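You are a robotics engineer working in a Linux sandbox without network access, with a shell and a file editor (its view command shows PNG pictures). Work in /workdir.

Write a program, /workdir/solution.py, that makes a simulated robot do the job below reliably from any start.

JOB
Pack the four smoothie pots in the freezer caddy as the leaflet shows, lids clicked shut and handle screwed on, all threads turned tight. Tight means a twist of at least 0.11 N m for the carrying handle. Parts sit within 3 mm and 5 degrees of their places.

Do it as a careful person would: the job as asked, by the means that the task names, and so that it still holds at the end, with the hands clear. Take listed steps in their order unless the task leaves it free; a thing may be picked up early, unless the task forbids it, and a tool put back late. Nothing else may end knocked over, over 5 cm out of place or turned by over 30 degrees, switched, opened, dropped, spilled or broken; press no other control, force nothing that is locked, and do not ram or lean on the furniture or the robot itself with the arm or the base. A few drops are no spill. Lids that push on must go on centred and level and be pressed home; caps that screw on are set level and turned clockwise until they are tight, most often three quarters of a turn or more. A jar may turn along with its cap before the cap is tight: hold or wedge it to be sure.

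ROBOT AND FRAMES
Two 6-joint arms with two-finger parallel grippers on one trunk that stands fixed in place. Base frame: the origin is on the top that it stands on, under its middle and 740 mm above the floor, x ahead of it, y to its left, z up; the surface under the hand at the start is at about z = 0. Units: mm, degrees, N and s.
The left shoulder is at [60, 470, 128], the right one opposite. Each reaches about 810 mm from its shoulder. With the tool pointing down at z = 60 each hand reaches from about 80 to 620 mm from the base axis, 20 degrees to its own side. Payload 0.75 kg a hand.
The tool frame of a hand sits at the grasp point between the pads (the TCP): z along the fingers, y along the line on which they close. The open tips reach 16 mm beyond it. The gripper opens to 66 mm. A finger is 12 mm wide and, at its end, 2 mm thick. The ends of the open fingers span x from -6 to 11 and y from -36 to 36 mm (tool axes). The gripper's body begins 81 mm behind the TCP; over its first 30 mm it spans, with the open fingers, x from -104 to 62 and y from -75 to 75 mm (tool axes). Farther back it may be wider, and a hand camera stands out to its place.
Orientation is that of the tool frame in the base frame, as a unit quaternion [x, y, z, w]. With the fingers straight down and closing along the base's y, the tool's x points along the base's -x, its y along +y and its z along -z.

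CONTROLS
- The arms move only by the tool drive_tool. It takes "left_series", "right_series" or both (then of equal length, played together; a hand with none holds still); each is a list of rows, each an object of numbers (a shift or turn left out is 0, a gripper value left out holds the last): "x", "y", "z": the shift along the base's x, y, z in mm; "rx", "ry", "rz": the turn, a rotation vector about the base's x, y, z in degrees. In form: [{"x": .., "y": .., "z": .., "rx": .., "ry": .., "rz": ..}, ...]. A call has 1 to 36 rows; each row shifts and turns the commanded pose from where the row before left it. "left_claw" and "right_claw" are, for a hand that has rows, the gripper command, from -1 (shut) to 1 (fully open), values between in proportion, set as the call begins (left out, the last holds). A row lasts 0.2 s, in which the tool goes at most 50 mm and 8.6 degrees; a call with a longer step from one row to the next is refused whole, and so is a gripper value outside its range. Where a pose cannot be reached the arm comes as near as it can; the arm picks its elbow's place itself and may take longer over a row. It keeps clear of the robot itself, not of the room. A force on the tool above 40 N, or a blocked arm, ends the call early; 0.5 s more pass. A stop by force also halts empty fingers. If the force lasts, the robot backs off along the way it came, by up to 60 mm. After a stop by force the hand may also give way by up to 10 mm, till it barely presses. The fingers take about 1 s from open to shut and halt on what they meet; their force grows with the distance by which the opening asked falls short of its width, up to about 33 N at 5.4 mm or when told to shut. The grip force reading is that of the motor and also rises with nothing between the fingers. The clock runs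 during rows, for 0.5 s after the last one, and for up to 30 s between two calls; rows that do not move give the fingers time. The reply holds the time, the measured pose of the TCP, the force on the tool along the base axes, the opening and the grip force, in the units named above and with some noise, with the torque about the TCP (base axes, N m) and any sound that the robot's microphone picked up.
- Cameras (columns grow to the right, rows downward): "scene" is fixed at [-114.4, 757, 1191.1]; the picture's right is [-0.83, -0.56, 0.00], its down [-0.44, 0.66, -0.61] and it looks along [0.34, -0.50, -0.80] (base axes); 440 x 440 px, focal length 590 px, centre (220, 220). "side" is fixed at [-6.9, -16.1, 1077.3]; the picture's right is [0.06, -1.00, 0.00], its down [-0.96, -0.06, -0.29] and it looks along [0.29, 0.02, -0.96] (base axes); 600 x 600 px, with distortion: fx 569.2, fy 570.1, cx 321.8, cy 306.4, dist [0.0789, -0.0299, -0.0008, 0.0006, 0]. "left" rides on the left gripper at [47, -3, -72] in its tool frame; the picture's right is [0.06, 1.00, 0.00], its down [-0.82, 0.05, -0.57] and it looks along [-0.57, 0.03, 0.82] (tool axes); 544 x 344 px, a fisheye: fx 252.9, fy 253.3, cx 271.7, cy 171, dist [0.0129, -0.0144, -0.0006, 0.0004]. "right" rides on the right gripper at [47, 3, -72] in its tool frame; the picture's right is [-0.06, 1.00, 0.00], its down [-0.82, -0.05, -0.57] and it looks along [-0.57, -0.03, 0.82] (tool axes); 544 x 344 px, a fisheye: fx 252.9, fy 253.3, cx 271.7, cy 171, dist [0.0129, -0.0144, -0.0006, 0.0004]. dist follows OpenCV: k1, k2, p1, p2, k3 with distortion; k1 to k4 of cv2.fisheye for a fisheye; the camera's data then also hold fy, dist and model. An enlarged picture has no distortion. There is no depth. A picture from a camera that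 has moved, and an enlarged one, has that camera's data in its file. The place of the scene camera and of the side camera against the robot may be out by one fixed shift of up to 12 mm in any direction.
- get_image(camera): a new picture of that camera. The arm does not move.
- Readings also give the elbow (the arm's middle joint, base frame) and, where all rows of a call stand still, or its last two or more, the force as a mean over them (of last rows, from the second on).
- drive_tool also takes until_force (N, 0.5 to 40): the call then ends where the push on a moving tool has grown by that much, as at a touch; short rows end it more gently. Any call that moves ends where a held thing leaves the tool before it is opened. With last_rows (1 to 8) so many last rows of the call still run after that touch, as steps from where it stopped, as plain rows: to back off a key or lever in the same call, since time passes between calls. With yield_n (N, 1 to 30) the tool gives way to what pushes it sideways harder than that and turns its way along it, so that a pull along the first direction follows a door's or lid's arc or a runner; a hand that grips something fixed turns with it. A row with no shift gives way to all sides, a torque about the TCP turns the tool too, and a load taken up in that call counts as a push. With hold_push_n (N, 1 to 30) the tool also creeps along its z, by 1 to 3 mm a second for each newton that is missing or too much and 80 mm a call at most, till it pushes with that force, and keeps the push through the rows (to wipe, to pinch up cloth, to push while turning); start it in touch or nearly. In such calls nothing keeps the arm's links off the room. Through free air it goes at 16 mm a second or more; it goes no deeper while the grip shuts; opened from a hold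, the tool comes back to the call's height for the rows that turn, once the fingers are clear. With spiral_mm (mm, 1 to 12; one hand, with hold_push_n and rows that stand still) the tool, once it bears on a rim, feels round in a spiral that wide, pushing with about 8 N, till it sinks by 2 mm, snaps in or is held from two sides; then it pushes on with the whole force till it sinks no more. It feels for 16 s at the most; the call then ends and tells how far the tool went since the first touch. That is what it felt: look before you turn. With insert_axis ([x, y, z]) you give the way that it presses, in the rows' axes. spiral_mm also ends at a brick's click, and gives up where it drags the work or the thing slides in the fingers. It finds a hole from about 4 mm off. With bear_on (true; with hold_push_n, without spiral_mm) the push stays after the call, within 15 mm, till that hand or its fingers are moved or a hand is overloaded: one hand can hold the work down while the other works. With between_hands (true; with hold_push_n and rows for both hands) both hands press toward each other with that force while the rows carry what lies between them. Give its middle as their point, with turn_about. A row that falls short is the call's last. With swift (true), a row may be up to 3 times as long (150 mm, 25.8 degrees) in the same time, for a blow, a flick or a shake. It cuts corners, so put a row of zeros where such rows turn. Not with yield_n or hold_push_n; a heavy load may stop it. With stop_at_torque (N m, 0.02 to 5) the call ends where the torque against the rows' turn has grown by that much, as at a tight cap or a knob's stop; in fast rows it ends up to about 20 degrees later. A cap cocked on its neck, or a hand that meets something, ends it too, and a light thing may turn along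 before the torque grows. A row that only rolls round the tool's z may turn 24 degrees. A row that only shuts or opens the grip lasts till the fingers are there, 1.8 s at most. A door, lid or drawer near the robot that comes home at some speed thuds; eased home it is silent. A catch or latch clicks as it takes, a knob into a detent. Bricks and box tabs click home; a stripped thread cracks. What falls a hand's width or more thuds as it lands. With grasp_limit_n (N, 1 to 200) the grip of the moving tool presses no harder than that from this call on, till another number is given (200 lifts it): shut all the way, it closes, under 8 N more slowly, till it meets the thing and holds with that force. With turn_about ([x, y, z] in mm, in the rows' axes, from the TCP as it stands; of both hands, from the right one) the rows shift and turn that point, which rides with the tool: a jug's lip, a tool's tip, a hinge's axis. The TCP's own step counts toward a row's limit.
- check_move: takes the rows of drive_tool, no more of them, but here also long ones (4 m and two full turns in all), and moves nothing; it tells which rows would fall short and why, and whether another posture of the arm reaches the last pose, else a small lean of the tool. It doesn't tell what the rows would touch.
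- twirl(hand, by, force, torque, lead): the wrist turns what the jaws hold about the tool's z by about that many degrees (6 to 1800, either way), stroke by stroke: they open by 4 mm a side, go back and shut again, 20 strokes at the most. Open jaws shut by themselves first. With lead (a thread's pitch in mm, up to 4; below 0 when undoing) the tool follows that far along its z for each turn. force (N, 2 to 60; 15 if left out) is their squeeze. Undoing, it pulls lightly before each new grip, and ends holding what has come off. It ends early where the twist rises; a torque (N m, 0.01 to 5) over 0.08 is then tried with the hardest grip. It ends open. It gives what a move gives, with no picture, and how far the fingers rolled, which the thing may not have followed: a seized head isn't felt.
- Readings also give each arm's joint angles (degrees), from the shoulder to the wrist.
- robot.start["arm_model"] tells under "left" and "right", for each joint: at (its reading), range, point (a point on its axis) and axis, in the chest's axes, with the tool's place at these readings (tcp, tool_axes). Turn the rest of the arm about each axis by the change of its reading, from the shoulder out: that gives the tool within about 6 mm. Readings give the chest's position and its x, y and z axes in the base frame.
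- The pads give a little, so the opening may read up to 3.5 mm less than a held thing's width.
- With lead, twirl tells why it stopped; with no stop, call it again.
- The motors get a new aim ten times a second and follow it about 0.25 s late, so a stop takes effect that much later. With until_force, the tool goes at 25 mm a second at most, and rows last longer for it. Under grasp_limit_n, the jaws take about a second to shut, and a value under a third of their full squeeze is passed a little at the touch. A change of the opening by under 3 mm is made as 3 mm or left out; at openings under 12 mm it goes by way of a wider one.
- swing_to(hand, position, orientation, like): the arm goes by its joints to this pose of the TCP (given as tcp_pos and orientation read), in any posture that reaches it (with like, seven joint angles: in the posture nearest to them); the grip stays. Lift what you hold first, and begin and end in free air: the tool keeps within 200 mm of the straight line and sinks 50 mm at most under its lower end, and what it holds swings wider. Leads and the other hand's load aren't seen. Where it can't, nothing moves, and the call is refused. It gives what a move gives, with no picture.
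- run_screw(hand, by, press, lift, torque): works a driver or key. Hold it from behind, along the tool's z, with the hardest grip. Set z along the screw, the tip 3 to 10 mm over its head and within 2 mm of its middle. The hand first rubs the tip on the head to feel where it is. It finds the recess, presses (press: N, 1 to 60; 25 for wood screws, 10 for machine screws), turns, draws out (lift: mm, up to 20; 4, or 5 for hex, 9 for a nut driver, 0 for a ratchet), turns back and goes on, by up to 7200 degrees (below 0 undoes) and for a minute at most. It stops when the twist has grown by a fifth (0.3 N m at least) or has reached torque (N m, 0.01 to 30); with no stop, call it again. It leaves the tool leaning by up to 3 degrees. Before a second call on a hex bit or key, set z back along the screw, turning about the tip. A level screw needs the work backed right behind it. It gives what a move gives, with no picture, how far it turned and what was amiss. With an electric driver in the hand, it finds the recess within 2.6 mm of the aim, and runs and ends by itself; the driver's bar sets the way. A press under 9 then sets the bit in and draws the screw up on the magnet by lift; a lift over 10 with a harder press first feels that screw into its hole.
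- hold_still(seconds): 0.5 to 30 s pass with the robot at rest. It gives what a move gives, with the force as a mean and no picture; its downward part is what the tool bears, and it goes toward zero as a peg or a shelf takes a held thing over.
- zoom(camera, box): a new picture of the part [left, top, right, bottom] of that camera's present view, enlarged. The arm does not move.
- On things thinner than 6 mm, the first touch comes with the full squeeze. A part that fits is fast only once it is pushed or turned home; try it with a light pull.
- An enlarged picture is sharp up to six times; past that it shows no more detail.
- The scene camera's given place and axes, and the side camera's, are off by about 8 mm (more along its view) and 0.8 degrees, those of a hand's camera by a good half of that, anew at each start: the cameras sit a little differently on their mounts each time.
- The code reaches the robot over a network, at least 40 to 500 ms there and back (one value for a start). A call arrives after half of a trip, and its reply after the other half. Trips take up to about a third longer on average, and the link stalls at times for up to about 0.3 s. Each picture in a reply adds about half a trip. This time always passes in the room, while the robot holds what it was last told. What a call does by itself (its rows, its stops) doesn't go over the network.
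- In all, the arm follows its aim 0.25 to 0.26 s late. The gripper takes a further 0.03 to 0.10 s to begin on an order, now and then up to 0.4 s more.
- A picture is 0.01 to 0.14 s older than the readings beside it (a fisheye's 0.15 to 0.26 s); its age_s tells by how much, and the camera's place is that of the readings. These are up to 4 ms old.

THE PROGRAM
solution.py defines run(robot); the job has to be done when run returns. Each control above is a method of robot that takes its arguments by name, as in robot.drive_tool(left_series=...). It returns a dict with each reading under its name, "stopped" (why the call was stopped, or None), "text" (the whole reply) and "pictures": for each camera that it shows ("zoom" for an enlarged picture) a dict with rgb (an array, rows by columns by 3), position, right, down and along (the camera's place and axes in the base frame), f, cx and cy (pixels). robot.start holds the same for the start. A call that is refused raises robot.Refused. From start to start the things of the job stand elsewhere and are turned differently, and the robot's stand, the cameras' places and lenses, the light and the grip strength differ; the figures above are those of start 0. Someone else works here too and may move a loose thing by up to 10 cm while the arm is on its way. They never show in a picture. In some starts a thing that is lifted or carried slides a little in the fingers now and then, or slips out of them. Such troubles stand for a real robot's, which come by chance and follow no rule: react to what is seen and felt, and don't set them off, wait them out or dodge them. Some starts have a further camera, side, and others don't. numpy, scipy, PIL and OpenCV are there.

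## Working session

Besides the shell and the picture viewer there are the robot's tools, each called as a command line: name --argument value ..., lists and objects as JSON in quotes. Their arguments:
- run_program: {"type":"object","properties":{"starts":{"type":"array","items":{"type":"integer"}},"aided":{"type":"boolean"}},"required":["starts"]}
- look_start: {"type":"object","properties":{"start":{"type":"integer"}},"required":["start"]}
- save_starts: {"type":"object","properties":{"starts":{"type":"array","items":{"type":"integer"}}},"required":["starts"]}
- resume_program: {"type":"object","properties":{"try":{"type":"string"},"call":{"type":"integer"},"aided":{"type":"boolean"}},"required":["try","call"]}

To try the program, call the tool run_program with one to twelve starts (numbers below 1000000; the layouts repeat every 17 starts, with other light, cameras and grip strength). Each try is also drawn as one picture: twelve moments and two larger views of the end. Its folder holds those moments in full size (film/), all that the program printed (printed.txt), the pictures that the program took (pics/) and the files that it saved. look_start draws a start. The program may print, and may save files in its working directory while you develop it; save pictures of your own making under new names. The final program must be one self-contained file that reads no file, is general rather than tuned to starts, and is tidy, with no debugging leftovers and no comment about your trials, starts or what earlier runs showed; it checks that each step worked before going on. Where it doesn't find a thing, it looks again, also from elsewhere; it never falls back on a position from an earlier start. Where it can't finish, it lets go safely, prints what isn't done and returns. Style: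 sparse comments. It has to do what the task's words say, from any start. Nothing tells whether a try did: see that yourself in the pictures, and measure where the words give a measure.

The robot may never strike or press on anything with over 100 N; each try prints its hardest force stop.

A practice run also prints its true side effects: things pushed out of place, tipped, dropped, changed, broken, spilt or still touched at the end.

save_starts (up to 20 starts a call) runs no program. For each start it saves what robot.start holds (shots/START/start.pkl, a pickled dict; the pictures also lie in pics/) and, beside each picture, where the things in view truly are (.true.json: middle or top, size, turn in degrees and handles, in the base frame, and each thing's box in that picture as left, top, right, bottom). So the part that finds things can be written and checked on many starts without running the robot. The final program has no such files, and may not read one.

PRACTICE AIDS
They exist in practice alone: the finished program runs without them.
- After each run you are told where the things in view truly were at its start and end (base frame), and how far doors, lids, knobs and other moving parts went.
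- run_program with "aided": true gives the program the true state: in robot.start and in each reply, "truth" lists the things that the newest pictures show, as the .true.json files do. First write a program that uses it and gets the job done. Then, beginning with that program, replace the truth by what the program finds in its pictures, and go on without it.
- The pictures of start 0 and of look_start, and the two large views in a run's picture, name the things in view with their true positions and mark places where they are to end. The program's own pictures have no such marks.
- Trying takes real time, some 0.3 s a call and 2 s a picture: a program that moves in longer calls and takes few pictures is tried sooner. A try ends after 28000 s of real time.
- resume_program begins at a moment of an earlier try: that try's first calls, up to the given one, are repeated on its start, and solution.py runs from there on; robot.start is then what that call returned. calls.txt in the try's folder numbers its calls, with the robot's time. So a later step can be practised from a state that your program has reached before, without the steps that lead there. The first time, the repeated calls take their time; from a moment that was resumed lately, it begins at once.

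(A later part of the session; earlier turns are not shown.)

```bash
cd /workdir && cat src/f_room.py src/g_setup.py src/h_find.py
```

```text
# ---------------------------------------------------------------- room to move

LEAFLET_HALF, LEAFLET_TOP, LEAFLET_SLOPE = 208.0, 275.0, 0.44
BOARD = 8.0
MIDDLE, SPAN, CELL = np.array([280.0, 0.0]), 630.0, 2.5
STAND = [(0, 0, 50, 130), (-30, 0, 45, 900)] + [(60, y, *size) for y in (-470, 470) for size in ((112, 6), (73, 175))]


def spot_leaflet(views):
    """The middle of the leaflet's lower edge, from where pale paper meets the wooden top."""
    rim = np.r_[block([0], np.linspace(-200, 200, 30), [0]),
                [(LEAFLET_SLOPE * z, y, z) for y in (-LEAFLET_HALF, LEAFLET_HALF) for z in range(10, 110, 12)]]
    inward = np.r_[np.tile([3, 0, 7], (30, 1)), np.tile([0, 7, 0], (9, 1)), np.tile([0, -7, 0], (9, 1))]
    places = block(np.arange(380, 600, 4), np.arange(-130, 131, 6), [0])
    total, weight = 0, 0
    for view in views:
        tone, free = view.tones, view.free
        pale = np.clip(1.5 - (tone[..., 0] - tone[..., 1]) / 0.15, 0, 1) * (view.rgb.max(2) > 90)
        inner, outer = (view.project(places[:, None] + rim + way * inward) for way in (1, -1))
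        seen = sample(free, inner) * sample(free, outer) / norm(places[:, None] + rim - view.pose[:3, 3]) ** 2
        total = total + seen * (sample(pale.astype(np.float32), inner) - sample(pale.astype(np.float32), outer))
        weight = weight + seen
    score = (total / (weight + 4e-6)).mean(1)
    return places[score.argmax()], score.max()


def bare_top(views):
    """A map of where the wooden top shows, free of the tray and the board."""
    grid = ground(MIDDLE, SPAN, CELL, 0)
    warmth = np.zeros(grid.shape[:2], np.float32)
    for view in views:
        uv = view.project(grid)
        tone = cv2.blur(sample(view.tones, uv), (2, 2))
        near = (norm(grid[..., :2] - view.pose[:2, 3]) < 1.2 * view.pose[2, 3]) & (sample(view.free, uv) > 0.99)
        warmth = np.maximum(warmth, near * np.minimum(tone[..., 0], -tone[..., 1]))
    return ndimage.binary_opening(warmth > 0.55 * np.median(warmth[warmth > 0.08]), iterations=2)


@lru_cache
def hand_points(width):
    """Points over the fingers, the gripper's body and the wrist, in the tool frame."""
    points = []
    for side in (-1, 1):
        rings = finger_points(width, side).reshape(4, 2, 2, 3)
        rings = np.concatenate([rings, rings.mean(1, keepdims=True)], 1).reshape(4, 6, 3)
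        points += [(a + t * (b - a)) for a, b in zip(rings, rings[1:]) for t in np.arange(6) / 6]
    body = block(np.linspace(-104, 62, 9), np.linspace(-75, 75, 8), [-81, -125])
    return np.concatenate(points + [body, block([-45, 45], [-45, 45], [-180, -235])])


class Thing:
    """A part: where it is, how it sits in a hand, and which well it has gone to."""

    def __init__(self, kind, place):
        self.kind, self.well = kind, None
        self.held = self.gripped = self.grip = self.origin = None
        self.share, self.tried, self.missed = 0.0, [], []
        self.assume(place)

    def assume(self, place):
        """Takes the thing to be at about this place; on the top, if no height is given."""
        self.pose = frame(pos=(*place, 20 if self.kind is HANDLE else 6 + self.kind.half)[:3])
        self.measured = False

    @property
    def at(self):
        return self.pose[:3, 3]

    @property
    def cloud(self):
        return carry(self.pose, self.kind.cloud)

    def columns(self):
        """Upright columns (x, y, radius, top) that hold the thing."""
        axis, half, radius = self.pose[:3, 2], self.kind.half, self.kind.radius * (1.3 if self.kind.square else 1)
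        if self.kind is HANDLE and not self.measured:
            return [(*self.at[:2], 30, 110), (*self.at[:2], 100, 45)]
        ends = [self.at + axis * half * t for t in ((1,) if axis[2] > 0.999 else (-1, -0.5, 0, 0.5, 1))]
        return [(*end[:2], radius, end[2] + radius * norm(axis[:2])) for end in ends]


class Room:
    """What stands where."""

    def __init__(self):
        self.caddy, self.things, self.bare = None, [], None
        self.leaflet, self.leaflet_half = np.array([435.0, 0, 0]), LEAFLET_HALF + 70

    def set_caddy(self, pose):
        pose = frame(yawed(bearing(pose[:3, 0])), pose[:3, 3] * [1, 1, 0])
        for thing in self.things:
            if thing.well:
                thing.pose = pose @ inverse(self.caddy) @ thing.pose
        self.caddy = pose

    def on_caddy(self, points, margin=0):
        return abs(carry(inverse(self.caddy), points)[..., :2]).max(-1) < 95 + margin

    def in_well(self, well):
        return [thing for thing in self.things if thing.well == well]

    def gap(self, points, but=()):
        """How far these points stay from all things; below 0 where they are in one."""
        columns = np.array(STAND + [c for thing in self.things if thing not in but for c in thing.columns()])
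        beside = norm(points[:, None, :2] - columns[:, :2]) - columns[:, 2]
        gaps = [np.maximum(beside, points[:, 2:] - columns[:, 3]).min()]
        local = points - self.leaflet
        front = (LEAFLET_SLOPE * local[:, 2] - local[:, 0]) / np.hypot(1, LEAFLET_SLOPE) - 4
        gaps.append(np.max([front, abs(local[:, 1]) - self.leaflet_half - 8, local[:, 2] - LEAFLET_TOP - 15], 0).min())
        if self.caddy is not None:
            local = carry(inverse(self.caddy), points)
            gaps.append(np.maximum(abs(local[:, :2]).max(1) - 95, local[:, 2] - DECK).min())
            gaps.append(np.maximum(norm(local[:, :2]) - 6, local[:, 2] - STUD).min())
        return min(gaps)

    def floor(self, points):
        """The height of the top, or of the tray or board, under these points."""
        cells = np.clip(((points[:, :2] - MIDDLE + SPAN) / CELL).round().astype(int), 0, len(self.bare) - 1)
        return np.where(self.bare[cells[:, 0], cells[:, 1]], 0.0, BOARD)

    def off_limits(self, points):
        """Where no loose part is looked for."""
        x, y = points[..., 0], points[..., 1]
        out = (x < -90) | (x > 700) | (abs(y) > 640) | (np.hypot(x, y) < 55) | (np.hypot(x - 60, abs(y) - 470) < 100)
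        return out | (x > self.leaflet[0] - 8) & (abs(y - self.leaflet[1]) < self.leaflet_half + 5)

    def clearings(self, but):
        """Places on the bare top with room round them for setting a part down."""
        places = block(np.arange(70, 561, 35), np.arange(-490, 491, 35), [0])
        return [place for place in places[~self.off_limits(places)]
                if not self.floor(place + np.r_[circle(40, 0, 16), circle(20, 0, 8)]).any()
                and self.gap(place[None], [but]) > 55]


# ---------------------------------------------------------------- getting ready

class Setup:
    """Moves the arms clear of things and calibrates them on the caddy."""

    def __init__(self, robot):
        self.robot, self.room = robot, Room()
        self.arms = [Arm(robot, side) for side in ("left", "right")]
        self.active = None

    def nearest(self, point):
        return min(self.arms, key=lambda arm: norm(point[:2] - arm.shoulder[:2]))

    def leaned(self, arm, pose, pivot, most=24):
        """The pose, leaned outward about the pivot as far as the arm's reach demands."""
        axis = np.cross(unit((pivot - arm.shoulder) * [1, 1, 0]), UP)
        for lean in range(0, most + 1, 2):
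            trial = frame(turn(axis * lean), pivot) @ frame(pos=-pivot) @ pose
            if arm.solve(trial) is not None:
                return trial
        return None

    def raised(self, arm, pose, height, inward=0):
        """The pose at this height or above, leaned and drawn in or out till it can be reached."""
        out = unit((pose[:3, 3] - arm.shoulder) * [1, 1, 0])
        pivot = [0, 0, TIP] if arm.load is None else carry(arm.load.held, [0, 0, -arm.load.kind.half])
        for shift in (0, -15, 15, -30, 30, -50, 50, -80, 80):
            trial = moved(pose, UP * max(height - pose[2, 3], 0) + (shift - inward) * out)
            trial = self.leaned(arm, trial, carry(trial, pivot), 14)
            if trial is not None:
                return trial
        raise Trouble("a pose is out of the %s arm's reach" % arm.side)

    def rise(self, arm, by, speed=15.0, claw=None):
        arm.go(self.raised(arm, arm.pose, arm.pose[2, 3] + by), speed, claw)

    def way(self, arm, goal, claw):
        """Poses that lead up as far as is needed, across, and down to the goal; None if there is no free way."""
        load, now = arm.load, arm.pose
        cloud = hand_points(round(max(arm.width, claw or 0)))
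        if load is not None:
            cloud = np.r_[cloud, carry(load.held, load.kind.cloud[::4])]
        lowest = 30 if load is not None or norm((goal - now)[:2, 3]) < 70 else 85
        for margin, inward, height in product((11, 3), (0, 50, 120), np.arange(min(now[2, 3], goal[2, 3]), 340, 15)):
            stops = [self.raised(arm, pose, height) if pose[2, 3] < height - 8 else pose for pose in (now, goal)]
            if inward:
                stops[1:1] = [self.raised(arm, pose, height, inward) for pose in stops]
            joints = [arm.q if pose is now else arm.solve(pose) for pose in stops]
            clouds = (carry(arm.true_pose(q), cloud) for leg in zip(joints, joints[1:]) for q in arm.route(*leg, 20))
            if all(self.room.gap(points, [load]) > margin and points[:, 2].min() > lowest for points in clouds):
                return [pose for pose in stops if pose is not now and pose is not goal]
        return None

    def travel(self, arm, goal, claw=None):
        if self.active not in (None, arm):
            self.park(self.active)
        self.active = arm
        stops = None if arm.solve(goal) is None else self.way(arm, goal, claw)
        if stops is None:
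            raise Trouble("there is no free way for the %s arm" % arm.side)
        for pose in stops + [goal]:
            rise = pose[2, 3] - arm.pose[2, 3]
            across = norm((pose - arm.pose)[:2, 3]) > 0.5 * abs(rise)
            arm.go(pose, 35 if across else 25 if rise > 0 else 18, claw if across or pose is goal else None, 2 * (pose is goal))

    def park(self, arm):
        self.active = None
        self.travel(arm, arm.posed([250, arm.sign * 370, 230]))
        self.active = None

    def face(self, arm, point, distance, slant=0.0, yaw=0.0, most=48):
        """Brings the camera to where the point shows well, as near to this yaw and, within most, this slant as may be."""
        tries = [(abs(more) + 0.3 * abs(aside) + 0.2 * back, slant + more, yaw + aside, distance + back)
                 for more in range(-32, 49, 8) if abs(more) <= most
                 for aside in (0, -30, 30, -60, 60, -110, 110, -150, 150) for back in (0, 40, 80)]
        for _, slant, yaw, distance in sorted(tries):
            pose = arm.posed(point, yaw, slant - 18)
            ray = pose[:3, :3] @ turn([0, -18, 0]) @ UP
            pose[:3, 3] = point - ray * distance - pose[:3, :3] @ arm.mount[:3, 3]
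            points = carry(pose, hand_points(OPEN))
            if points[:, 2].min() > 45 and self.room.gap(points) > 18 and arm.solve(pose) is not None:
                self.travel(arm, pose, OPEN)
                return True
        return False

    def find_caddy(self):
        for arm in self.arms:
            for x, y in ((230, 150), (150, 190), (320, 170)):
                self.travel(arm, arm.posed([x, arm.sign * y, 230], 0, 15), OPEN)
                pose, score = spot_caddy(arm.look(), (300, 0), 280)
                log("caddy spotted", round(score, 2), pose[:3, 3])  #dev
                if score > 0.25:
                    return self.room.set_caddy(pose)
        raise Trouble("the caddy was not found")

    def calibrate(self):
        for arm in self.arms:
            self.park(arm)
        self.find_caddy()
        sightings = []
        for arm in self.arms:
            centre, views, tints = self.room.caddy[:3, 3] + UP * DECK, [], []
            for yaw, slant, distance in ((0, 32, 250), (45, 22, 230), (-45, 22, 230),
                                         (0, 12, 210), (25, 42, 290), (-25, 42, 290)):
                if self.face(arm, centre, distance, slant, yaw):
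                    views.append(arm.look(box=[140, 0, 404, 264]))
            arm.find_fingertips(views)
            for view in map(arm.placed, views):
                pose, count, _ = fit_caddy(view, spot_caddy(view, centre, 170)[0])
                if count > 80:
                    sightings.append((arm, view.q, inverse(view.pose) @ pose))
                    tints.append(chroma(sample(view.rgb, view.project(carry(pose, circle(18, DECK, 16)[None])))[0]))
            if len(tints) < 3:
                raise Trouble("the %s hand's camera does not show the caddy well" % arm.side)
            arm.cast = np.median(np.concatenate(tints), 0) - DECK_TINT
        caddy, worst = calibrate(sightings)
        log("calibrated", worst, caddy[:3, 3])  #dev
        if np.sort(worst)[-2] > 8:
            raise Trouble("the caddy moved while it was measured")
        self.room.set_caddy(caddy)

    def see_caddy(self, view, reaches=(10, 6, 4, 3)):
        """Brings the caddy's pose up to date from a view; gives its pose in that view, or None."""
        hidden = [thing.cloud for thing in self.room.things if thing.kind is not POT and (thing.well or thing.held is not None)]
        caddy, count, possible = fit_caddy(view, self.room.caddy, reaches, 0.3, hidden)
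        log("  caddy", count, possible, difference(caddy, self.room.caddy))  #dev
        if count < max(45, 0.35 * possible):
            return None
        self.room.set_caddy(caddy)
        return caddy

    def caddy_in(self, view):
        caddy = self.see_caddy(view)
        if caddy is None:
            raise Trouble("the caddy is not where it was")
        return caddy

    def check_caddy(self, arm):
        for lost in (False, True):
            if lost:
                self.find_caddy()
            self.face(arm, self.room.caddy[:3, 3] + UP * DECK, 260, 25)
            if self.see_caddy(arm.look(box=[140, 0, 404, 264]), (25, 14, 8, 4, 3)) is not None:
                return
        raise Trouble("the caddy was not found")


class Finder(Setup):
    """Finds the loose parts and measures how they lie."""

    def wide_views(self, arm, points):
        return [arm.look() for point in points if self.face(arm, point, 290)]

    def survey(self):
        stations = ((190, 0), (190, -50), (190, -100), (340, -95), (340, -65),
                    (480, -55), (480, -30), (340, -35), (340, -5), (480, -5))
        return [view for arm in self.arms[::-1] for view in self.wide_views(
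            arm, [arm.shoulder * [1, 1, 0] + yawed(arm.sign * way) @ [reach, 0, 0] for reach, way in stations])]

    def taken(self, points, kind, but=None):
        """Where no new part of this kind can be."""
        out = self.room.off_limits(points) | self.room.on_caddy(points, 7)
        for other in self.room.things:
            if other is not but and (other.kind is kind or kind is POT):
                out |= norm(points[..., :2] - other.at[:2]) < other.kind.radius + 20
        return out

    def take_stock(self):
        room, views = self.room, self.survey()
        room.leaflet, room.leaflet_half, room.bare = spot_leaflet(views)[0], LEAFLET_HALF, bare_top(views)
        found = spot([HANDLE, LID, *BLOCKS.values(), *FRUIT.values()], views, MIDDLE, SPAN, 3.0, lambda at: self.taken(at, None))
        room.things = [Thing(kind, place) for kind, places in found.items() for place, _ in places[:4 if kind is LID else 1]]
        places = spot([POT], views, MIDDLE, SPAN, 2.0, lambda at: self.taken(at, POT))[POT]
        room.things += [Thing(POT, place) for place, _ in places[:4]]
        log("stock", [(t.kind.name, t.at[:2].round()) for t in room.things], [round(s, 2) for _, s in places])  #dev
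        spare = [place for place, _ in places[4:]]
        for thing in room.things[:1] + room.things[-4:]:
            while not self.inspect(thing, brief=True):
                if thing.kind is not POT or not spare:
                    self.search(thing)
                    break
                thing.assume(spare.pop(0))

    def look_at(self, arm, thing, margin=16.0):
        bounds = thing.kind.cloud[::4] + margin * unit(thing.kind.cloud[::4])
        if not thing.measured:
            bounds = circle(thing.kind.radius + margin + (85 if thing.kind is HANDLE else 12), 0, 12)
        return arm.look(carry(thing.pose, bounds))

    def inspect(self, thing, brief=False):
        """Measures a loose part from two sides; tells whether it is there."""
        views, kind, arm = [], thing.kind, self.nearest(thing.at)
        aloft = self.room.on_caddy(thing.at)
        if aloft and thing.at[2] < WELL_FLOOR + kind.half - 5:
            return False
        for distance, slant, yaw in ((190, 8, -35), (160, 24, 35)) if aloft else ((200, 22, -35), (150, 36, 35))[:2 - brief]:
            if not self.face(arm, thing.at, distance + 70 * (kind is HANDLE), slant, yaw):
                continue
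            views.append(self.look_at(arm, thing, 40 if kind is HANDLE else 18))
            pose, share = locate(kind, views, thing.at, () if aloft else (0, BOARD))
            log("  inspect", kind.name, round(share, 2), pose[:3, 3], "tilt", round(tilt_of(pose), 1), view=(kind, pose, views[-1]))  #dev
            if share < (0.3 if kind is HANDLE else 0.35 if aloft else 0.5):
                return False
            thing.pose, thing.measured = pose, True
        if views and tilt_of(thing.pose) < (9 if kind in (MANGO, STRAWBERRY) else 4):
            level = frame(swing(thing.pose[:3, 2], UP) @ thing.pose[:3, :3], thing.at)
            if kind is HANDLE and not aloft:
                level[2, 3] = self.room.floor(thing.at[None])[0] + kind.half
            thing.pose = fit(kind, views, level, (5, 5, 0.1 if kind is HANDLE else 5, 0.01, 0.01, 10))[0]
        if views and kind in (BANANA, KIWI) and tilt_of(thing.pose) > 60:
            self.find_top(arm, thing, views)
        return bool(views)

    def find_top(self, arm, thing, views):
        """Turns a lying slice's frame so that its z points out of the seeded end."""
        for yaw in (0, -80, 80):
            if seeded_end(thing.kind, views, thing.pose):
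                break
            if self.face(arm, thing.at, 160, 45, yaw):
                views.append(self.look_at(arm, thing))
        if seeded_end(thing.kind, views, thing.pose) < 0:
            thing.pose = thing.pose @ frame(turn([180, 0, 0]))

    def on_top(self, thing, last, far):
        """Likely places of a lost part on the top: round where it last was, or anywhere."""
        kind, arm = thing.kind, self.nearest(last)
        out = unit((last - arm.shoulder) * [1, 1, 0])
        views = self.survey() if far else self.wide_views(arm, [last + yawed(way) @ out * 70 for way in (60, 180, 300)])
        centre, half = (MIDDLE, SPAN) if far else (last, 200)
        return spot([kind], views, centre, half, 2.0, lambda at: self.taken(at, kind, thing))[kind][:3]

    def on_deck(self, thing):
        """Likely places of a part that has fallen onto the caddy."""
        room = self.room
        centre, arm = room.caddy[:3, 3] + UP * 50, self.nearest(room.caddy[:3, 3])
        if thing.kind is POT:
            return [(carry(room.caddy, [*at, WELL_FLOOR + POT.half]), 1) for well, at in WELLS.items() if not room.in_well(well)]
        views = [arm.look(box=[140, 0, 404, 264]) for slant, yaw in ((8, 0), (28, 50), (28, -50)) if self.face(arm, centre, 240, slant, yaw)]
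        known = [other.cloud for other in room.things if other.kind is thing.kind and other.well]
        return [found for found in spot_fallen(thing.kind, views, room.caddy, known) if found[1] > 0.3] if views else []

    def search(self, thing):
        """Looks for a part where it may have fallen or been put, then over the whole top."""
        last = thing.at * [1, 1, 0]
        looks = [partial(self.on_top, thing, last, False), partial(self.on_top, thing, last, True)]
        looks.insert(0 if self.room.on_caddy(last, 15) else 1, partial(self.on_deck, thing))
        for look in looks:
            places = look()
            log("search", thing.kind.name, look.func.__name__, [(p.round(), round(s, 2)) for p, s in places])  #dev
            for place, _ in places:
                thing.assume(place)
                if self.inspect(thing):
                    return
        thing.assume(last[:2])
        raise Trouble("the %s was not found" % thing.kind.name)
```

```bash
cd /workdir && cat src/i_hands.py src/j_place.py
```

```text
# ---------------------------------------------------------------- handling parts

PINCH = np.array([0.0, 0.0, 13.0])
LOAD_BOX = [112, 0, 432, 320]
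FILLINGS = [*BLOCKS.values(), *FRUIT.values()]


class Grip:
    """Fingers that pinch a part across its axis and lean from it by so many degrees."""

    def __init__(self, arm, kind, lean, spare=15):
        self.arm, self.lean = arm, lean
        self.width, height, pinch = 2 * kind.radius, kind.half - kind.bite, PINCH
        if kind is HANDLE and lean:
            self.width, height = SHAFT, -12.0
        elif kind is HANDLE:
            pinch = carry(inverse(arm.flange), PINCH) * [1, 0, 1]
        self.opening = min(OPEN, self.width + spare)
        rot = turn([0, -lean, 0]) @ DOWN
        self.held = inverse(frame(rot, UP * height - rot @ pinch))


def spins(arm, kind, pose):
    """The poses that a part might as well have as this one."""
    if kind.square:
        return [pose @ frame(yawed(spin)) for spin in range(0, 360, 90)]
    tilt = tilt_of(pose)
    rot = yawed(bearing(pose[:3, 2]) if tilt > 1 else arm.azimuth(pose[:3, 3])) @ turn([0, tilt, 0])
    return [frame(rot @ yawed(spin), pose[:3, 3]) for spin in range(0, 360, 15 if tilt > 1 else 20)]


def least(options):
    return min(options, key=lambda option: option[0], default=(np.inf, None))


class Hands(Finder):
    """Plans grips, and picks up, carries and sets down single parts."""

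    def strain(self, grip, pose, but, resting=0.0):
        """How awkward or tight it is to hold a part at this pose; infinite where it can't be done."""
        arm, tool = grip.arm, pose @ inverse(grip.held)
        if tool[2, 2] > -0.4 or norm(carry(tool, WRIST) + UP * 12 - arm.shoulder) > 598:
            return np.inf
        points = hand_points(round(grip.opening))
        body, points = points[:, 2] < -60, carry(tool, points)
        above = points[:, 2] - np.maximum(self.room.floor(points), resting)
        fingers, rest = self.room.gap(points[~body], but), min(self.room.gap(points[body], but), above[body].min())
        q = arm.solve(tool) if fingers > -3 and rest > 2 and above.min() > -5.5 else None
        if q is None:
            return np.inf
        tight = max(14 - min(fingers, rest), 0) / 4 + 3 * max(2 - fingers, 0) + max(1.5 - above.min(), 0)
        return (tight + max(65 - q[2], 0) ** 2 / 400 + max(q[2] - 150, 0) / 15
                + max(35 - q[4], 0) / 15 + abs(q[3]) / 100 + abs(q[5]) / 250)

    def best(self, grip, poses, but):
        return least((self.strain(grip, pose, but), pose) for pose in poses)

    def pick_strain(self, grip, thing, pose):
        """The best way round to grip a part at this pose; ways that have missed it count against."""
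        def missed(spun):
            return sum(np.trace((spun @ inverse(grip.held))[:3, :3] @ rot.T) > 2.7 for rot in thing.missed)

        resting = carry(pose, thing.kind.cloud)[:, 2].min() - 1
        return least((self.strain(grip, spun, [thing], resting) + 2 * missed(spun), spun)
                     for spun in spins(grip.arm, thing.kind, pose))

    def finishes(self, thing, target, well):
        """The grips with which a part can be brought to the target, as (strain, grip, its pose there)."""
        kind, options = thing.kind, []
        for arm in self.arms:
            for lean in (0,) if kind is HANDLE else range(-24, 49, 8):
                grip, poses = Grip(arm, kind, lean), spins(arm, kind, self.room.caddy @ target)
                if kind is HANDLE:
                    strain = norm(self.room.caddy[:2, 3] - arm.shoulder[:2]) / 20 - 25
                    options += [(strain, grip, poses[0])] * int(strain < 4)
                    continue
                strain, pose = self.best(grip, poses, [thing] + self.room.in_well(well))
                strain += abs(lean) / 12 + thing.tried.count((arm.side, lean))
                options += [(strain, grip, pose)] * int(strain < np.inf)
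        return sorted(options, key=lambda option: option[0])

    def plan_relay(self, thing, finishes):
        """The best way to stand a part on the bare top so that one of these grips can take it from there."""
        kind, starts = thing.kind, []
        leans = [lean for lean in range(-88, 89, 8) if kind is not HANDLE or not 0 < abs(lean) < 44]
        spare = 5 if self.room.on_caddy(thing.at) else 15
        for grip in (Grip(arm, kind, lean, spare) for arm in self.arms for lean in leans):
            strain, pose = self.pick_strain(grip, thing, thing.pose)
            starts += [(strain + abs(grip.lean) / 20, grip, pose)] * int(strain < np.inf)
        starts.sort(key=lambda option: option[0])
        best, places = (np.inf,), self.room.clearings(thing)
        for last, final, _ in finishes[:1] + [f for f in finishes if f[1].arm is not finishes[0][1].arm][:1]:
            for first, grip, pose in starts[:6] + sorted(starts[6:], key=lambda option: abs(option[1].lean))[:3]:
                def remoteness(place):
                    return sum(abs(norm(place[:2] - g.arm.shoulder[:2]) - 400) for g in (grip, final)) + 0.2 * norm(place - thing.at)

                for place in sorted(places, key=remoteness)[:24:2]:
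                    if first + last > best[0] - 1.5:
                        break
                    strain = first + last + self.pick_strain(final, thing, rested(kind, np.eye(3), place, 0))[0]
                    for tip in sorted({0, kind.rights // 2, kind.rights}):
                        if strain + tip / 7 < best[0] and abs(grip.lean) - tip < 62:
                            tipped = turn([0, np.sign(grip.lean) * tip, 0])
                            poses = [rested(kind, yawed(grip.arm.azimuth(place) + way) @ tipped, place, 0) for way in range(0, 360, 30)]
                            more, down = self.best(grip, poses, [thing])
                            best = least([best, (strain + tip / 7 + more, grip, pose, down)])
        return best

    def fetch(self, thing, target, well=None):
        """Gets a part into a hand that can bring it to the target; gives the arm and the target, turned to suit."""
        for relays in range(4):
            if not self.inspect(thing):
                self.search(thing)
            finishes = self.finishes(thing, target, well)
            if not finishes:
                raise Trouble("no hand can reach the place for the %s" % thing.kind.name)
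            direct = (np.inf,)
            for last, grip, end in finishes:
                if last < direct[0]:
                    first, pose = self.pick_strain(grip, thing, thing.pose)
                    direct = least([direct, (first + last, grip, pose, end)])
            # A filling has to fall dead level, so a tilted one is stood up first.
            penalty = -50 if thing.kind in FILLINGS and tilt_of(thing.pose) > 1 and relays < 3 else 5 + 10 * relays
            relay = self.plan_relay(thing, finishes) if direct[0] > finishes[0][0] + penalty else (np.inf,)
            log("plan", thing.kind.name, "direct", direct[0], len(direct) > 1 and direct[1] and (direct[1].arm.side, direct[1].lean), "relay", relay[0], len(relay) > 1 and relay[1] and (relay[1].arm.side, relay[1].lean, relay[3][:3, 3], tilt_of(relay[3])))  #dev
            if direct[0] < relay[0] + penalty:
                _, grip, pose, end = direct
                self.pick(grip, thing, pose)
                thing.tried.append((grip.arm.side, grip.lean))
                return grip.arm, inverse(self.room.caddy) @ end
            if relay[0] == np.inf:
                break
            _, grip, pose, down = relay
            self.pick(grip, thing, pose)
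            self.set_down(grip.arm, down)
            thing.pose = rested(thing.kind, swing(down[:3, 2], UP) @ down[:3, :3], down[:3, 3], 0)
        raise Trouble("the %s can't be gripped where it lies" % thing.kind.name)

    def pick(self, grip, thing, pose):
        arm, kind, thing.pose = grip.arm, thing.kind, pose
        tool = pose @ inverse(grip.held)
        thing.missed.append(tool[:3, :3])
        clear = min(thing.cloud[:, 2].max() - carry(tool, PINCH)[2], 26) + 8
        self.travel(arm, self.raised(arm, tool, tool[2, 3] + clear + 18), grip.opening)
        view = self.look_at(arm, thing, 12)
        pose, share = fit(kind, [view], slide(kind, view, pose, 4)[0], (2, 2, 1, 0.3, 0.3, 2), first=pose)
        log("  above", round(share, 2), difference(pose, thing.pose), view=(kind, pose, view))  #dev
        if share < (0.25 if kind is HANDLE else 0.4):
            raise Trouble("the %s is no longer where it was" % kind.name)
        thing.pose = thing.origin = pose
        tool = pose @ inverse(grip.held)
        arm.settle(self.raised(arm, tool, tool[2, 3] + clear), 1.5, 3, 4)
        arm.go(moved(tool, UP * 2), 8)
        miss = arm.settle(tool, 0.9, 1.0, 6, 0.3 if kind in FILLINGS else 0.7)
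        if abs(miss[2]) > 4 or norm(miss[:2]) > 3:
            raise Trouble("the fingers do not get round the %s" % kind.name)
        arm.jaws(0, grasp_limit_n=kind.force)
        log("  gripped", miss, "w", arm.width, arm.q)  #dev
        if abs(arm.width + 2 - grip.width) > 5:
            raise Trouble("the %s is not between the fingers" % kind.name)
        thing.missed.pop()
        view = arm.look(box=LOAD_BOX)
        held, side = inverse(view.tool) @ pose, np.eye(3)[1]
        held = frame(swing(held[:3, 1], side) @ held[:3, :3], held[:3, 3] * (1 - side))
        pose, thing.share = self.fit_load(arm, kind, view, view.tool @ held)
        log("  reference", round(thing.share, 2), difference(inverse(view.tool) @ pose, held), view=(kind, pose, view))  #dev
        arm.load, thing.grip = thing, grip
        thing.held = thing.gripped = frame(held[:3, :3], (inverse(view.tool) @ pose)[:3, 3])
        self.rise(arm, 30)

    def fit_load(self, arm, kind, view, pose, across=1.0):
        """Fits a held part across the line of sight, and its swing about the pads if it is one that swings."""
        axes = view.tool[:3, :3] @ swing(UP, (inverse(view.tool) @ pose)[:3, 3] - arm.mount[:3, 3])
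        turns = (0.1, 0.1, 0.1) if kind in FILLINGS else (1, 3, 1)
        return fit(kind, [view], pose, (across, 0.3, 0.15, *turns), axes)

    def in_hand(self, arm, view):
        """Measures how the load sits in the fingers, and whether it has slid in them."""
        thing, tool = arm.load, view.tool
        kind, first = thing.kind, tool @ thing.gripped
        pose, share = self.fit_load(arm, kind, view, first)
        if share < 0.6 * thing.share or norm((pose - first)[:3, 3]) > 0.8:
            pinch, best = carry(tool, PINCH), share + 0.08
            slid = [moved(frame(turn(tool[:3, 1] * pivot), pinch) @ frame(pos=-pinch) @ first, -UP * down)
                    for pivot in ((0,) if kind in FILLINGS else (-12, -6, 0, 6, 12)) for down in (0, 1.5, 3, 4.5, 6, 8, 10)]
            for guess in sorted(slid, key=lambda guess: -slide(kind, view, guess, 1)[1])[:4]:
                other, better = self.fit_load(arm, kind, view, guess)
                if better > best:
                    pose, share, best, thing.gripped = other, better, better, inverse(tool) @ other
                    log("  SLID", difference(pose, first))  #dev
        log("  in hand", round(share, 2), "w", arm.width, difference(inverse(tool) @ pose, thing.gripped), view=(kind, pose, view))  #dev
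        if share < max(0.15, 0.4 * thing.share) or abs(arm.width + 2 - thing.grip.width) > 5:
            raise Trouble("the %s does not sit right in the fingers" % kind.name)
        thing.pose, thing.held = pose, inverse(tool) @ pose

    def let_go(self, arm, width):
        """Opens the fingers to this width and draws the hand up."""
        thing, arm.load = arm.load, None
        thing.pose, thing.held = arm.pose @ thing.held, None
        arm.jaws(min(width, OPEN))
        self.rise(arm, 14, 6)
        self.rise(arm, 25)

    def set_down(self, arm, pose):
        thing = arm.load
        tool = pose @ inverse(thing.held)
        self.travel(arm, self.raised(arm, tool, tool[2, 3] + 25))
        try:
            self.in_hand(arm, arm.look(box=LOAD_BOX))
        except Trouble:
            pose = moved(pose, UP * 2)
        tool = pose @ inverse(thing.held)
        arm.go(moved(tool, UP * 4), 8)
        arm.settle(tool, 2.5, 1.0, 5)
        log("  set down", difference(tool, arm.pose), arm.q)  #dev
        self.let_go(arm, 2 * thing.kind.radius + (20 if thing.kind is HANDLE else 12))


class Placer(Hands):
    """Lines parts up with their places on the caddy, and looks how they sit there."""

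    def __init__(self, robot):
        super().__init__(robot)
        self.centres = {well: [np.array(at, float)] for well, at in [*WELLS.items(), ("stud", (0, 0))]}

    def seat(self, well, height, on=None):
        """A place in the caddy's frame: amid the well and what is stacked in it, or on one layer of that stack."""
        return frame(pos=(*(np.mean(self.centres[well], 0) if on is None else self.centres[well][on]), height))

    def sight(self, arm, target):
        """One look at the caddy and any load; gives the tool pose that puts the load, or else the tool, at the target."""
        view = arm.look(box=LOAD_BOX)
        if arm.load is None:
            return self.caddy_in(view) @ target
        self.in_hand(arm, view)
        caddy = self.caddy_in(view)
        log("  load at", (inverse(caddy) @ arm.load.pose)[:3, 3] - target[:3, 3], truth=(arm.load, target))  #dev
        return caddy @ target @ inverse(arm.load.held)

    def line_up(self, arm, target, above, across, along, level=1.5):
        """Moves and looks in turn till the load is seen this far above its target; gives the tool pose at the target."""
        for slack in (1, 1, 1, 1, 1.3, 1.6, 2, 2.5, 3):
            goal = self.sight(arm, target)
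            pose = self.raised(arm, goal, goal[2, 3] + above)
            miss = difference(pose, arm.pose)
            if max(norm(miss[:2]) / across, abs(miss[2]) / along, norm(miss[3:5]) / level, abs(miss[5]) / 2) < slack:
                log("  lined up", miss, arm.q)  #dev
                return goal
            arm.settle(pose, 0.75 * across, 0.75 * along, 8, 0.6 * level)
        raise Trouble("the %s hand can't be lined up with the caddy" % arm.side)

    def hover(self, arm, target, over, across=0.8):
        """Brings the load over its target, with its foot at the height over; gives the tool pose at the target."""
        foot = target[2, 3] - arm.load.kind.half
        goal = self.room.caddy @ target @ inverse(arm.load.held)
        self.travel(arm, self.raised(arm, goal, goal[2, 3] + RIM + 20 - foot))
        goal = self.sight(arm, target)
        arm.go(self.raised(arm, goal, goal[2, 3] + over + 2 - foot), 10)
        arm.settle(self.raised(arm, goal, goal[2, 3] + over - foot), across, 1.2, 4)
        return self.line_up(arm, target, over - foot, across, 1.5)

    def seated(self, thing, seat, spread, well=None):
        """Looks whether a part is at its seat, and where those under it in the well are.

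        Gives its pose in the seat's frame, or None.
        """
        kind, point = thing.kind, carry(self.room.caddy, seat[:3, 3]) + UP * 20
        distance, slant = (220, 32) if kind is HANDLE else (150, 0) if kind in FILLINGS else (160, 20)
        arms = sorted(self.arms, key=lambda arm: norm((point - arm.shoulder)[:2]) - 1000 * (arm is self.active))
        if not any(self.face(arm, point, distance, slant, 0, most) for most in (8, 48) for arm in arms):
            raise Trouble("the %s can't be looked at" % kind.name)
        view = self.active.look(box=[150, 0, 394, 244])
        caddy = self.caddy_in(view)
        for under in self.room.in_well(well) if well else ():
            layer, reach = (1, 2) if under.kind is POT else (2, 5)
            first = caddy @ self.seat(well, under.at[2], layer)
            pose, share = fit(under.kind, [view], slide(under.kind, view, first, reach)[0], (3, 3, 0.1, 0.1, 0.1, 1), first=first)
            log("  under", under.kind.name, round(share, 2), (inverse(caddy) @ pose)[:2, 3] - WELLS[well])  #dev
            if share > 0.4:
                self.centres[well][layer] = (inverse(caddy) @ pose)[:2, 3]
        first = caddy @ seat
        pose = fit(kind, [view], slide(kind, view, first, 2 if kind is POT else 9)[0], spread, first=first)[0]
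        share, off = agreement(kind, [view], pose), inverse(first) @ pose
        log("  seated", kind.name, round(share, 2), off[:3, 3], "tilt", round(tilt_of(off), 1), "yaw", round(wrap(bearing(off[:3, 0]), 90), 1), self.active.side, thing.grip and thing.grip.lean, view=(kind, pose, view), truth=(thing, seat))  #dev
        if share < 0.3:
            return None
        thing.pose, thing.measured = self.room.caddy @ seat @ off, True
        return off

    def clearance(self, inside, outside, well):
        """How far one finger in a pot and one beside it stay from the pots, the deck and the stud (caddy's frame)."""
        walls = norm(outside[:, None, :2] - [stack[1] for name, stack in self.centres.items() if name in WELLS]) - POT.radius
        own = POT_INSIDE - norm(inside[:, :2] - self.centres[well][1])
        return min(np.maximum(own, inside[:, 2] - RIM).min(), np.maximum(walls.min(1), outside[:, 2] - RIM).min(),
                   np.maximum(norm(outside[:, :2]) - 7, outside[:, 2] - STUD).min(), outside[:, 2].min() - DECK)

    def nudges(self, kind, well, pose, shift, on_top):
        """Ways for a finger in the pot to shift a part by a change of the opening: (strain, tool, opening, change)."""
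        way, across = unit(shift), np.cross(UP, unit(shift))
        sink = 0 if on_top else 7.5 if kind is STRAWBERRY else 3.5
        for side, opens, roll, lean, width in product((-1, 1), (1, -1)[:1 + on_top], (0,) if on_top else range(-12, 19, 6),
                                                      range(-24, 25, 8), (16, 26, 36)):
            y = side * opens * way
            rot = turn(across * roll) @ turn(way * lean) @ np.c_[np.cross(UP, y), y, -UP]
            inside, outside = (finger_end(width, s) @ rot.T for s in (side, -side))
            tip = inside[:6].mean(0)
            tip[2] = inside[:6, 2].min() if on_top else tip[2]
            options = []
            for a, b in product(range(-8, 9, 4), repeat=2) if on_top else product((0.5, 1.0, 1.6), (-2, 0, 2)):
                tool = frame(rot, pose[:3, 3] + UP * (kind.half - sink) + across * b + way * a * on_top - tip)
                stroke = norm(shift) + a * (not on_top)
                if not on_top:
                    tool[:3, 3] += way * (side_gap(kind, inverse(tool) @ pose, width, side) / np.cos(np.radians(roll)) - a)
                elif np.hypot(a, abs(b) + 6) > kind.radius:
                    continue
                room = min(self.clearance(inside + tool[:3, 3] + t * way, outside + tool[:3, 3] - t * way, well) for t in (0, stroke))
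                if room > 0.3:
                    tight = 3 * max(2 - room, 0) + (np.hypot(a, b) / 8 if on_top else 2 * (1.6 - a) + abs(b) / 4)
                    options.append((tight + max(roll / 4, -roll / 24) + abs(lean) / 12, tool, width, side, opens))
            yield from sorted(options, key=lambda option: option[0])[:1]

    def nudge(self, thing, well, shift, on_top):
        """Shifts a filling in its pot with one finger, which pushes its side or drags it by its top."""
        kind, pose = thing.kind, inverse(self.room.caddy) @ thing.pose

        def options():
            for strain, target, *rest in self.nudges(kind, well, pose, shift, on_top):
                for arm in self.arms:
                    tool = self.room.caddy @ target
                    q, back = (arm.solve(tool @ frame(pos=-UP * out)) for out in (0, 45))
                    if q is not None and back is not None and self.room.gap(carry(tool, hand_points(36)[-80:])) > 6:
                        yield strain + max(65 - back[2], 0) ** 2 / 400 + abs(q[5]) / 250 + (arm is not self.active), arm, target, *rest

        strain, *choice = least(options())
        if strain == np.inf:
            return False
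        arm, target, width, side, opens = choice
        log("  nudge", kind.name, shift, "on top" if on_top else "side", round(strain, 1), arm.side, width, side, opens, "z", target[:3, 2])  #dev
        depth = (RIM + 4 - carry(target, PINCH)[2]) / -target[2, 2]
        above = target @ frame(pos=-UP * depth)
        self.travel(arm, self.raised(arm, self.room.caddy @ above, above[2, 3] + 25), width)
        arm.go(self.room.caddy @ above, 8)
        self.line_up(arm, above, 0, 1.2, 2)
        goal = self.sight(arm, target)
        short = 3.0 if on_top else 8.5 if kind is STRAWBERRY else 5.0
        arm.go(goal @ frame(pos=-UP * (short + 2)), 5)
        goal = self.line_up(arm, target @ frame(pos=-UP * short), 0, 1.1 if on_top else 0.7, 1.5) @ frame(pos=UP * short)
        arm.go(goal, 2)
        if on_top:
            before = arm.pose  #dev
            arm.bear_down(arm.solve(goal), 2)
            log("  pressed", difference(arm.pose, goal), difference(arm.pose, before), arm.force)  #dev
            before = arm.pose  #dev
            arm.jaws(arm.width + opens * max(2 * norm(shift), 3.2))
            log("  dragged", difference(arm.pose, before)[:3] @ self.room.caddy[:3, :3], arm.width, arm.force)  #dev
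        else:
            arm.settle(goal, 0.8, 0.8, 3)
            tool = target @ inverse(self.sight(arm, target)) @ arm.pose
            gap = side_gap(kind, inverse(tool) @ pose, arm.width, side)
            log("  beside", gap, difference(tool, target))  #dev
            arm.jaws(arm.width + max(2 * (max(gap, 0) + norm(shift)), 3.2))
            arm.jaws(arm.width - 3.5)
        lifted = arm.pose
        arm.go(lifted @ frame(pos=-UP * 6), 1.5)
        arm.go(lifted @ frame(pos=-UP * depth), 6)
        return True


def side_gap(kind, pose, width, side):
    """How far a part at this pose in the tool frame is from the back of one finger."""
    _, y, z = carry(pose, kind.cloud).T
    return np.min((side * y - width / 2 - 2 - TAPER * (TIP - z))[z < TIP + 0.5], initial=30)
```

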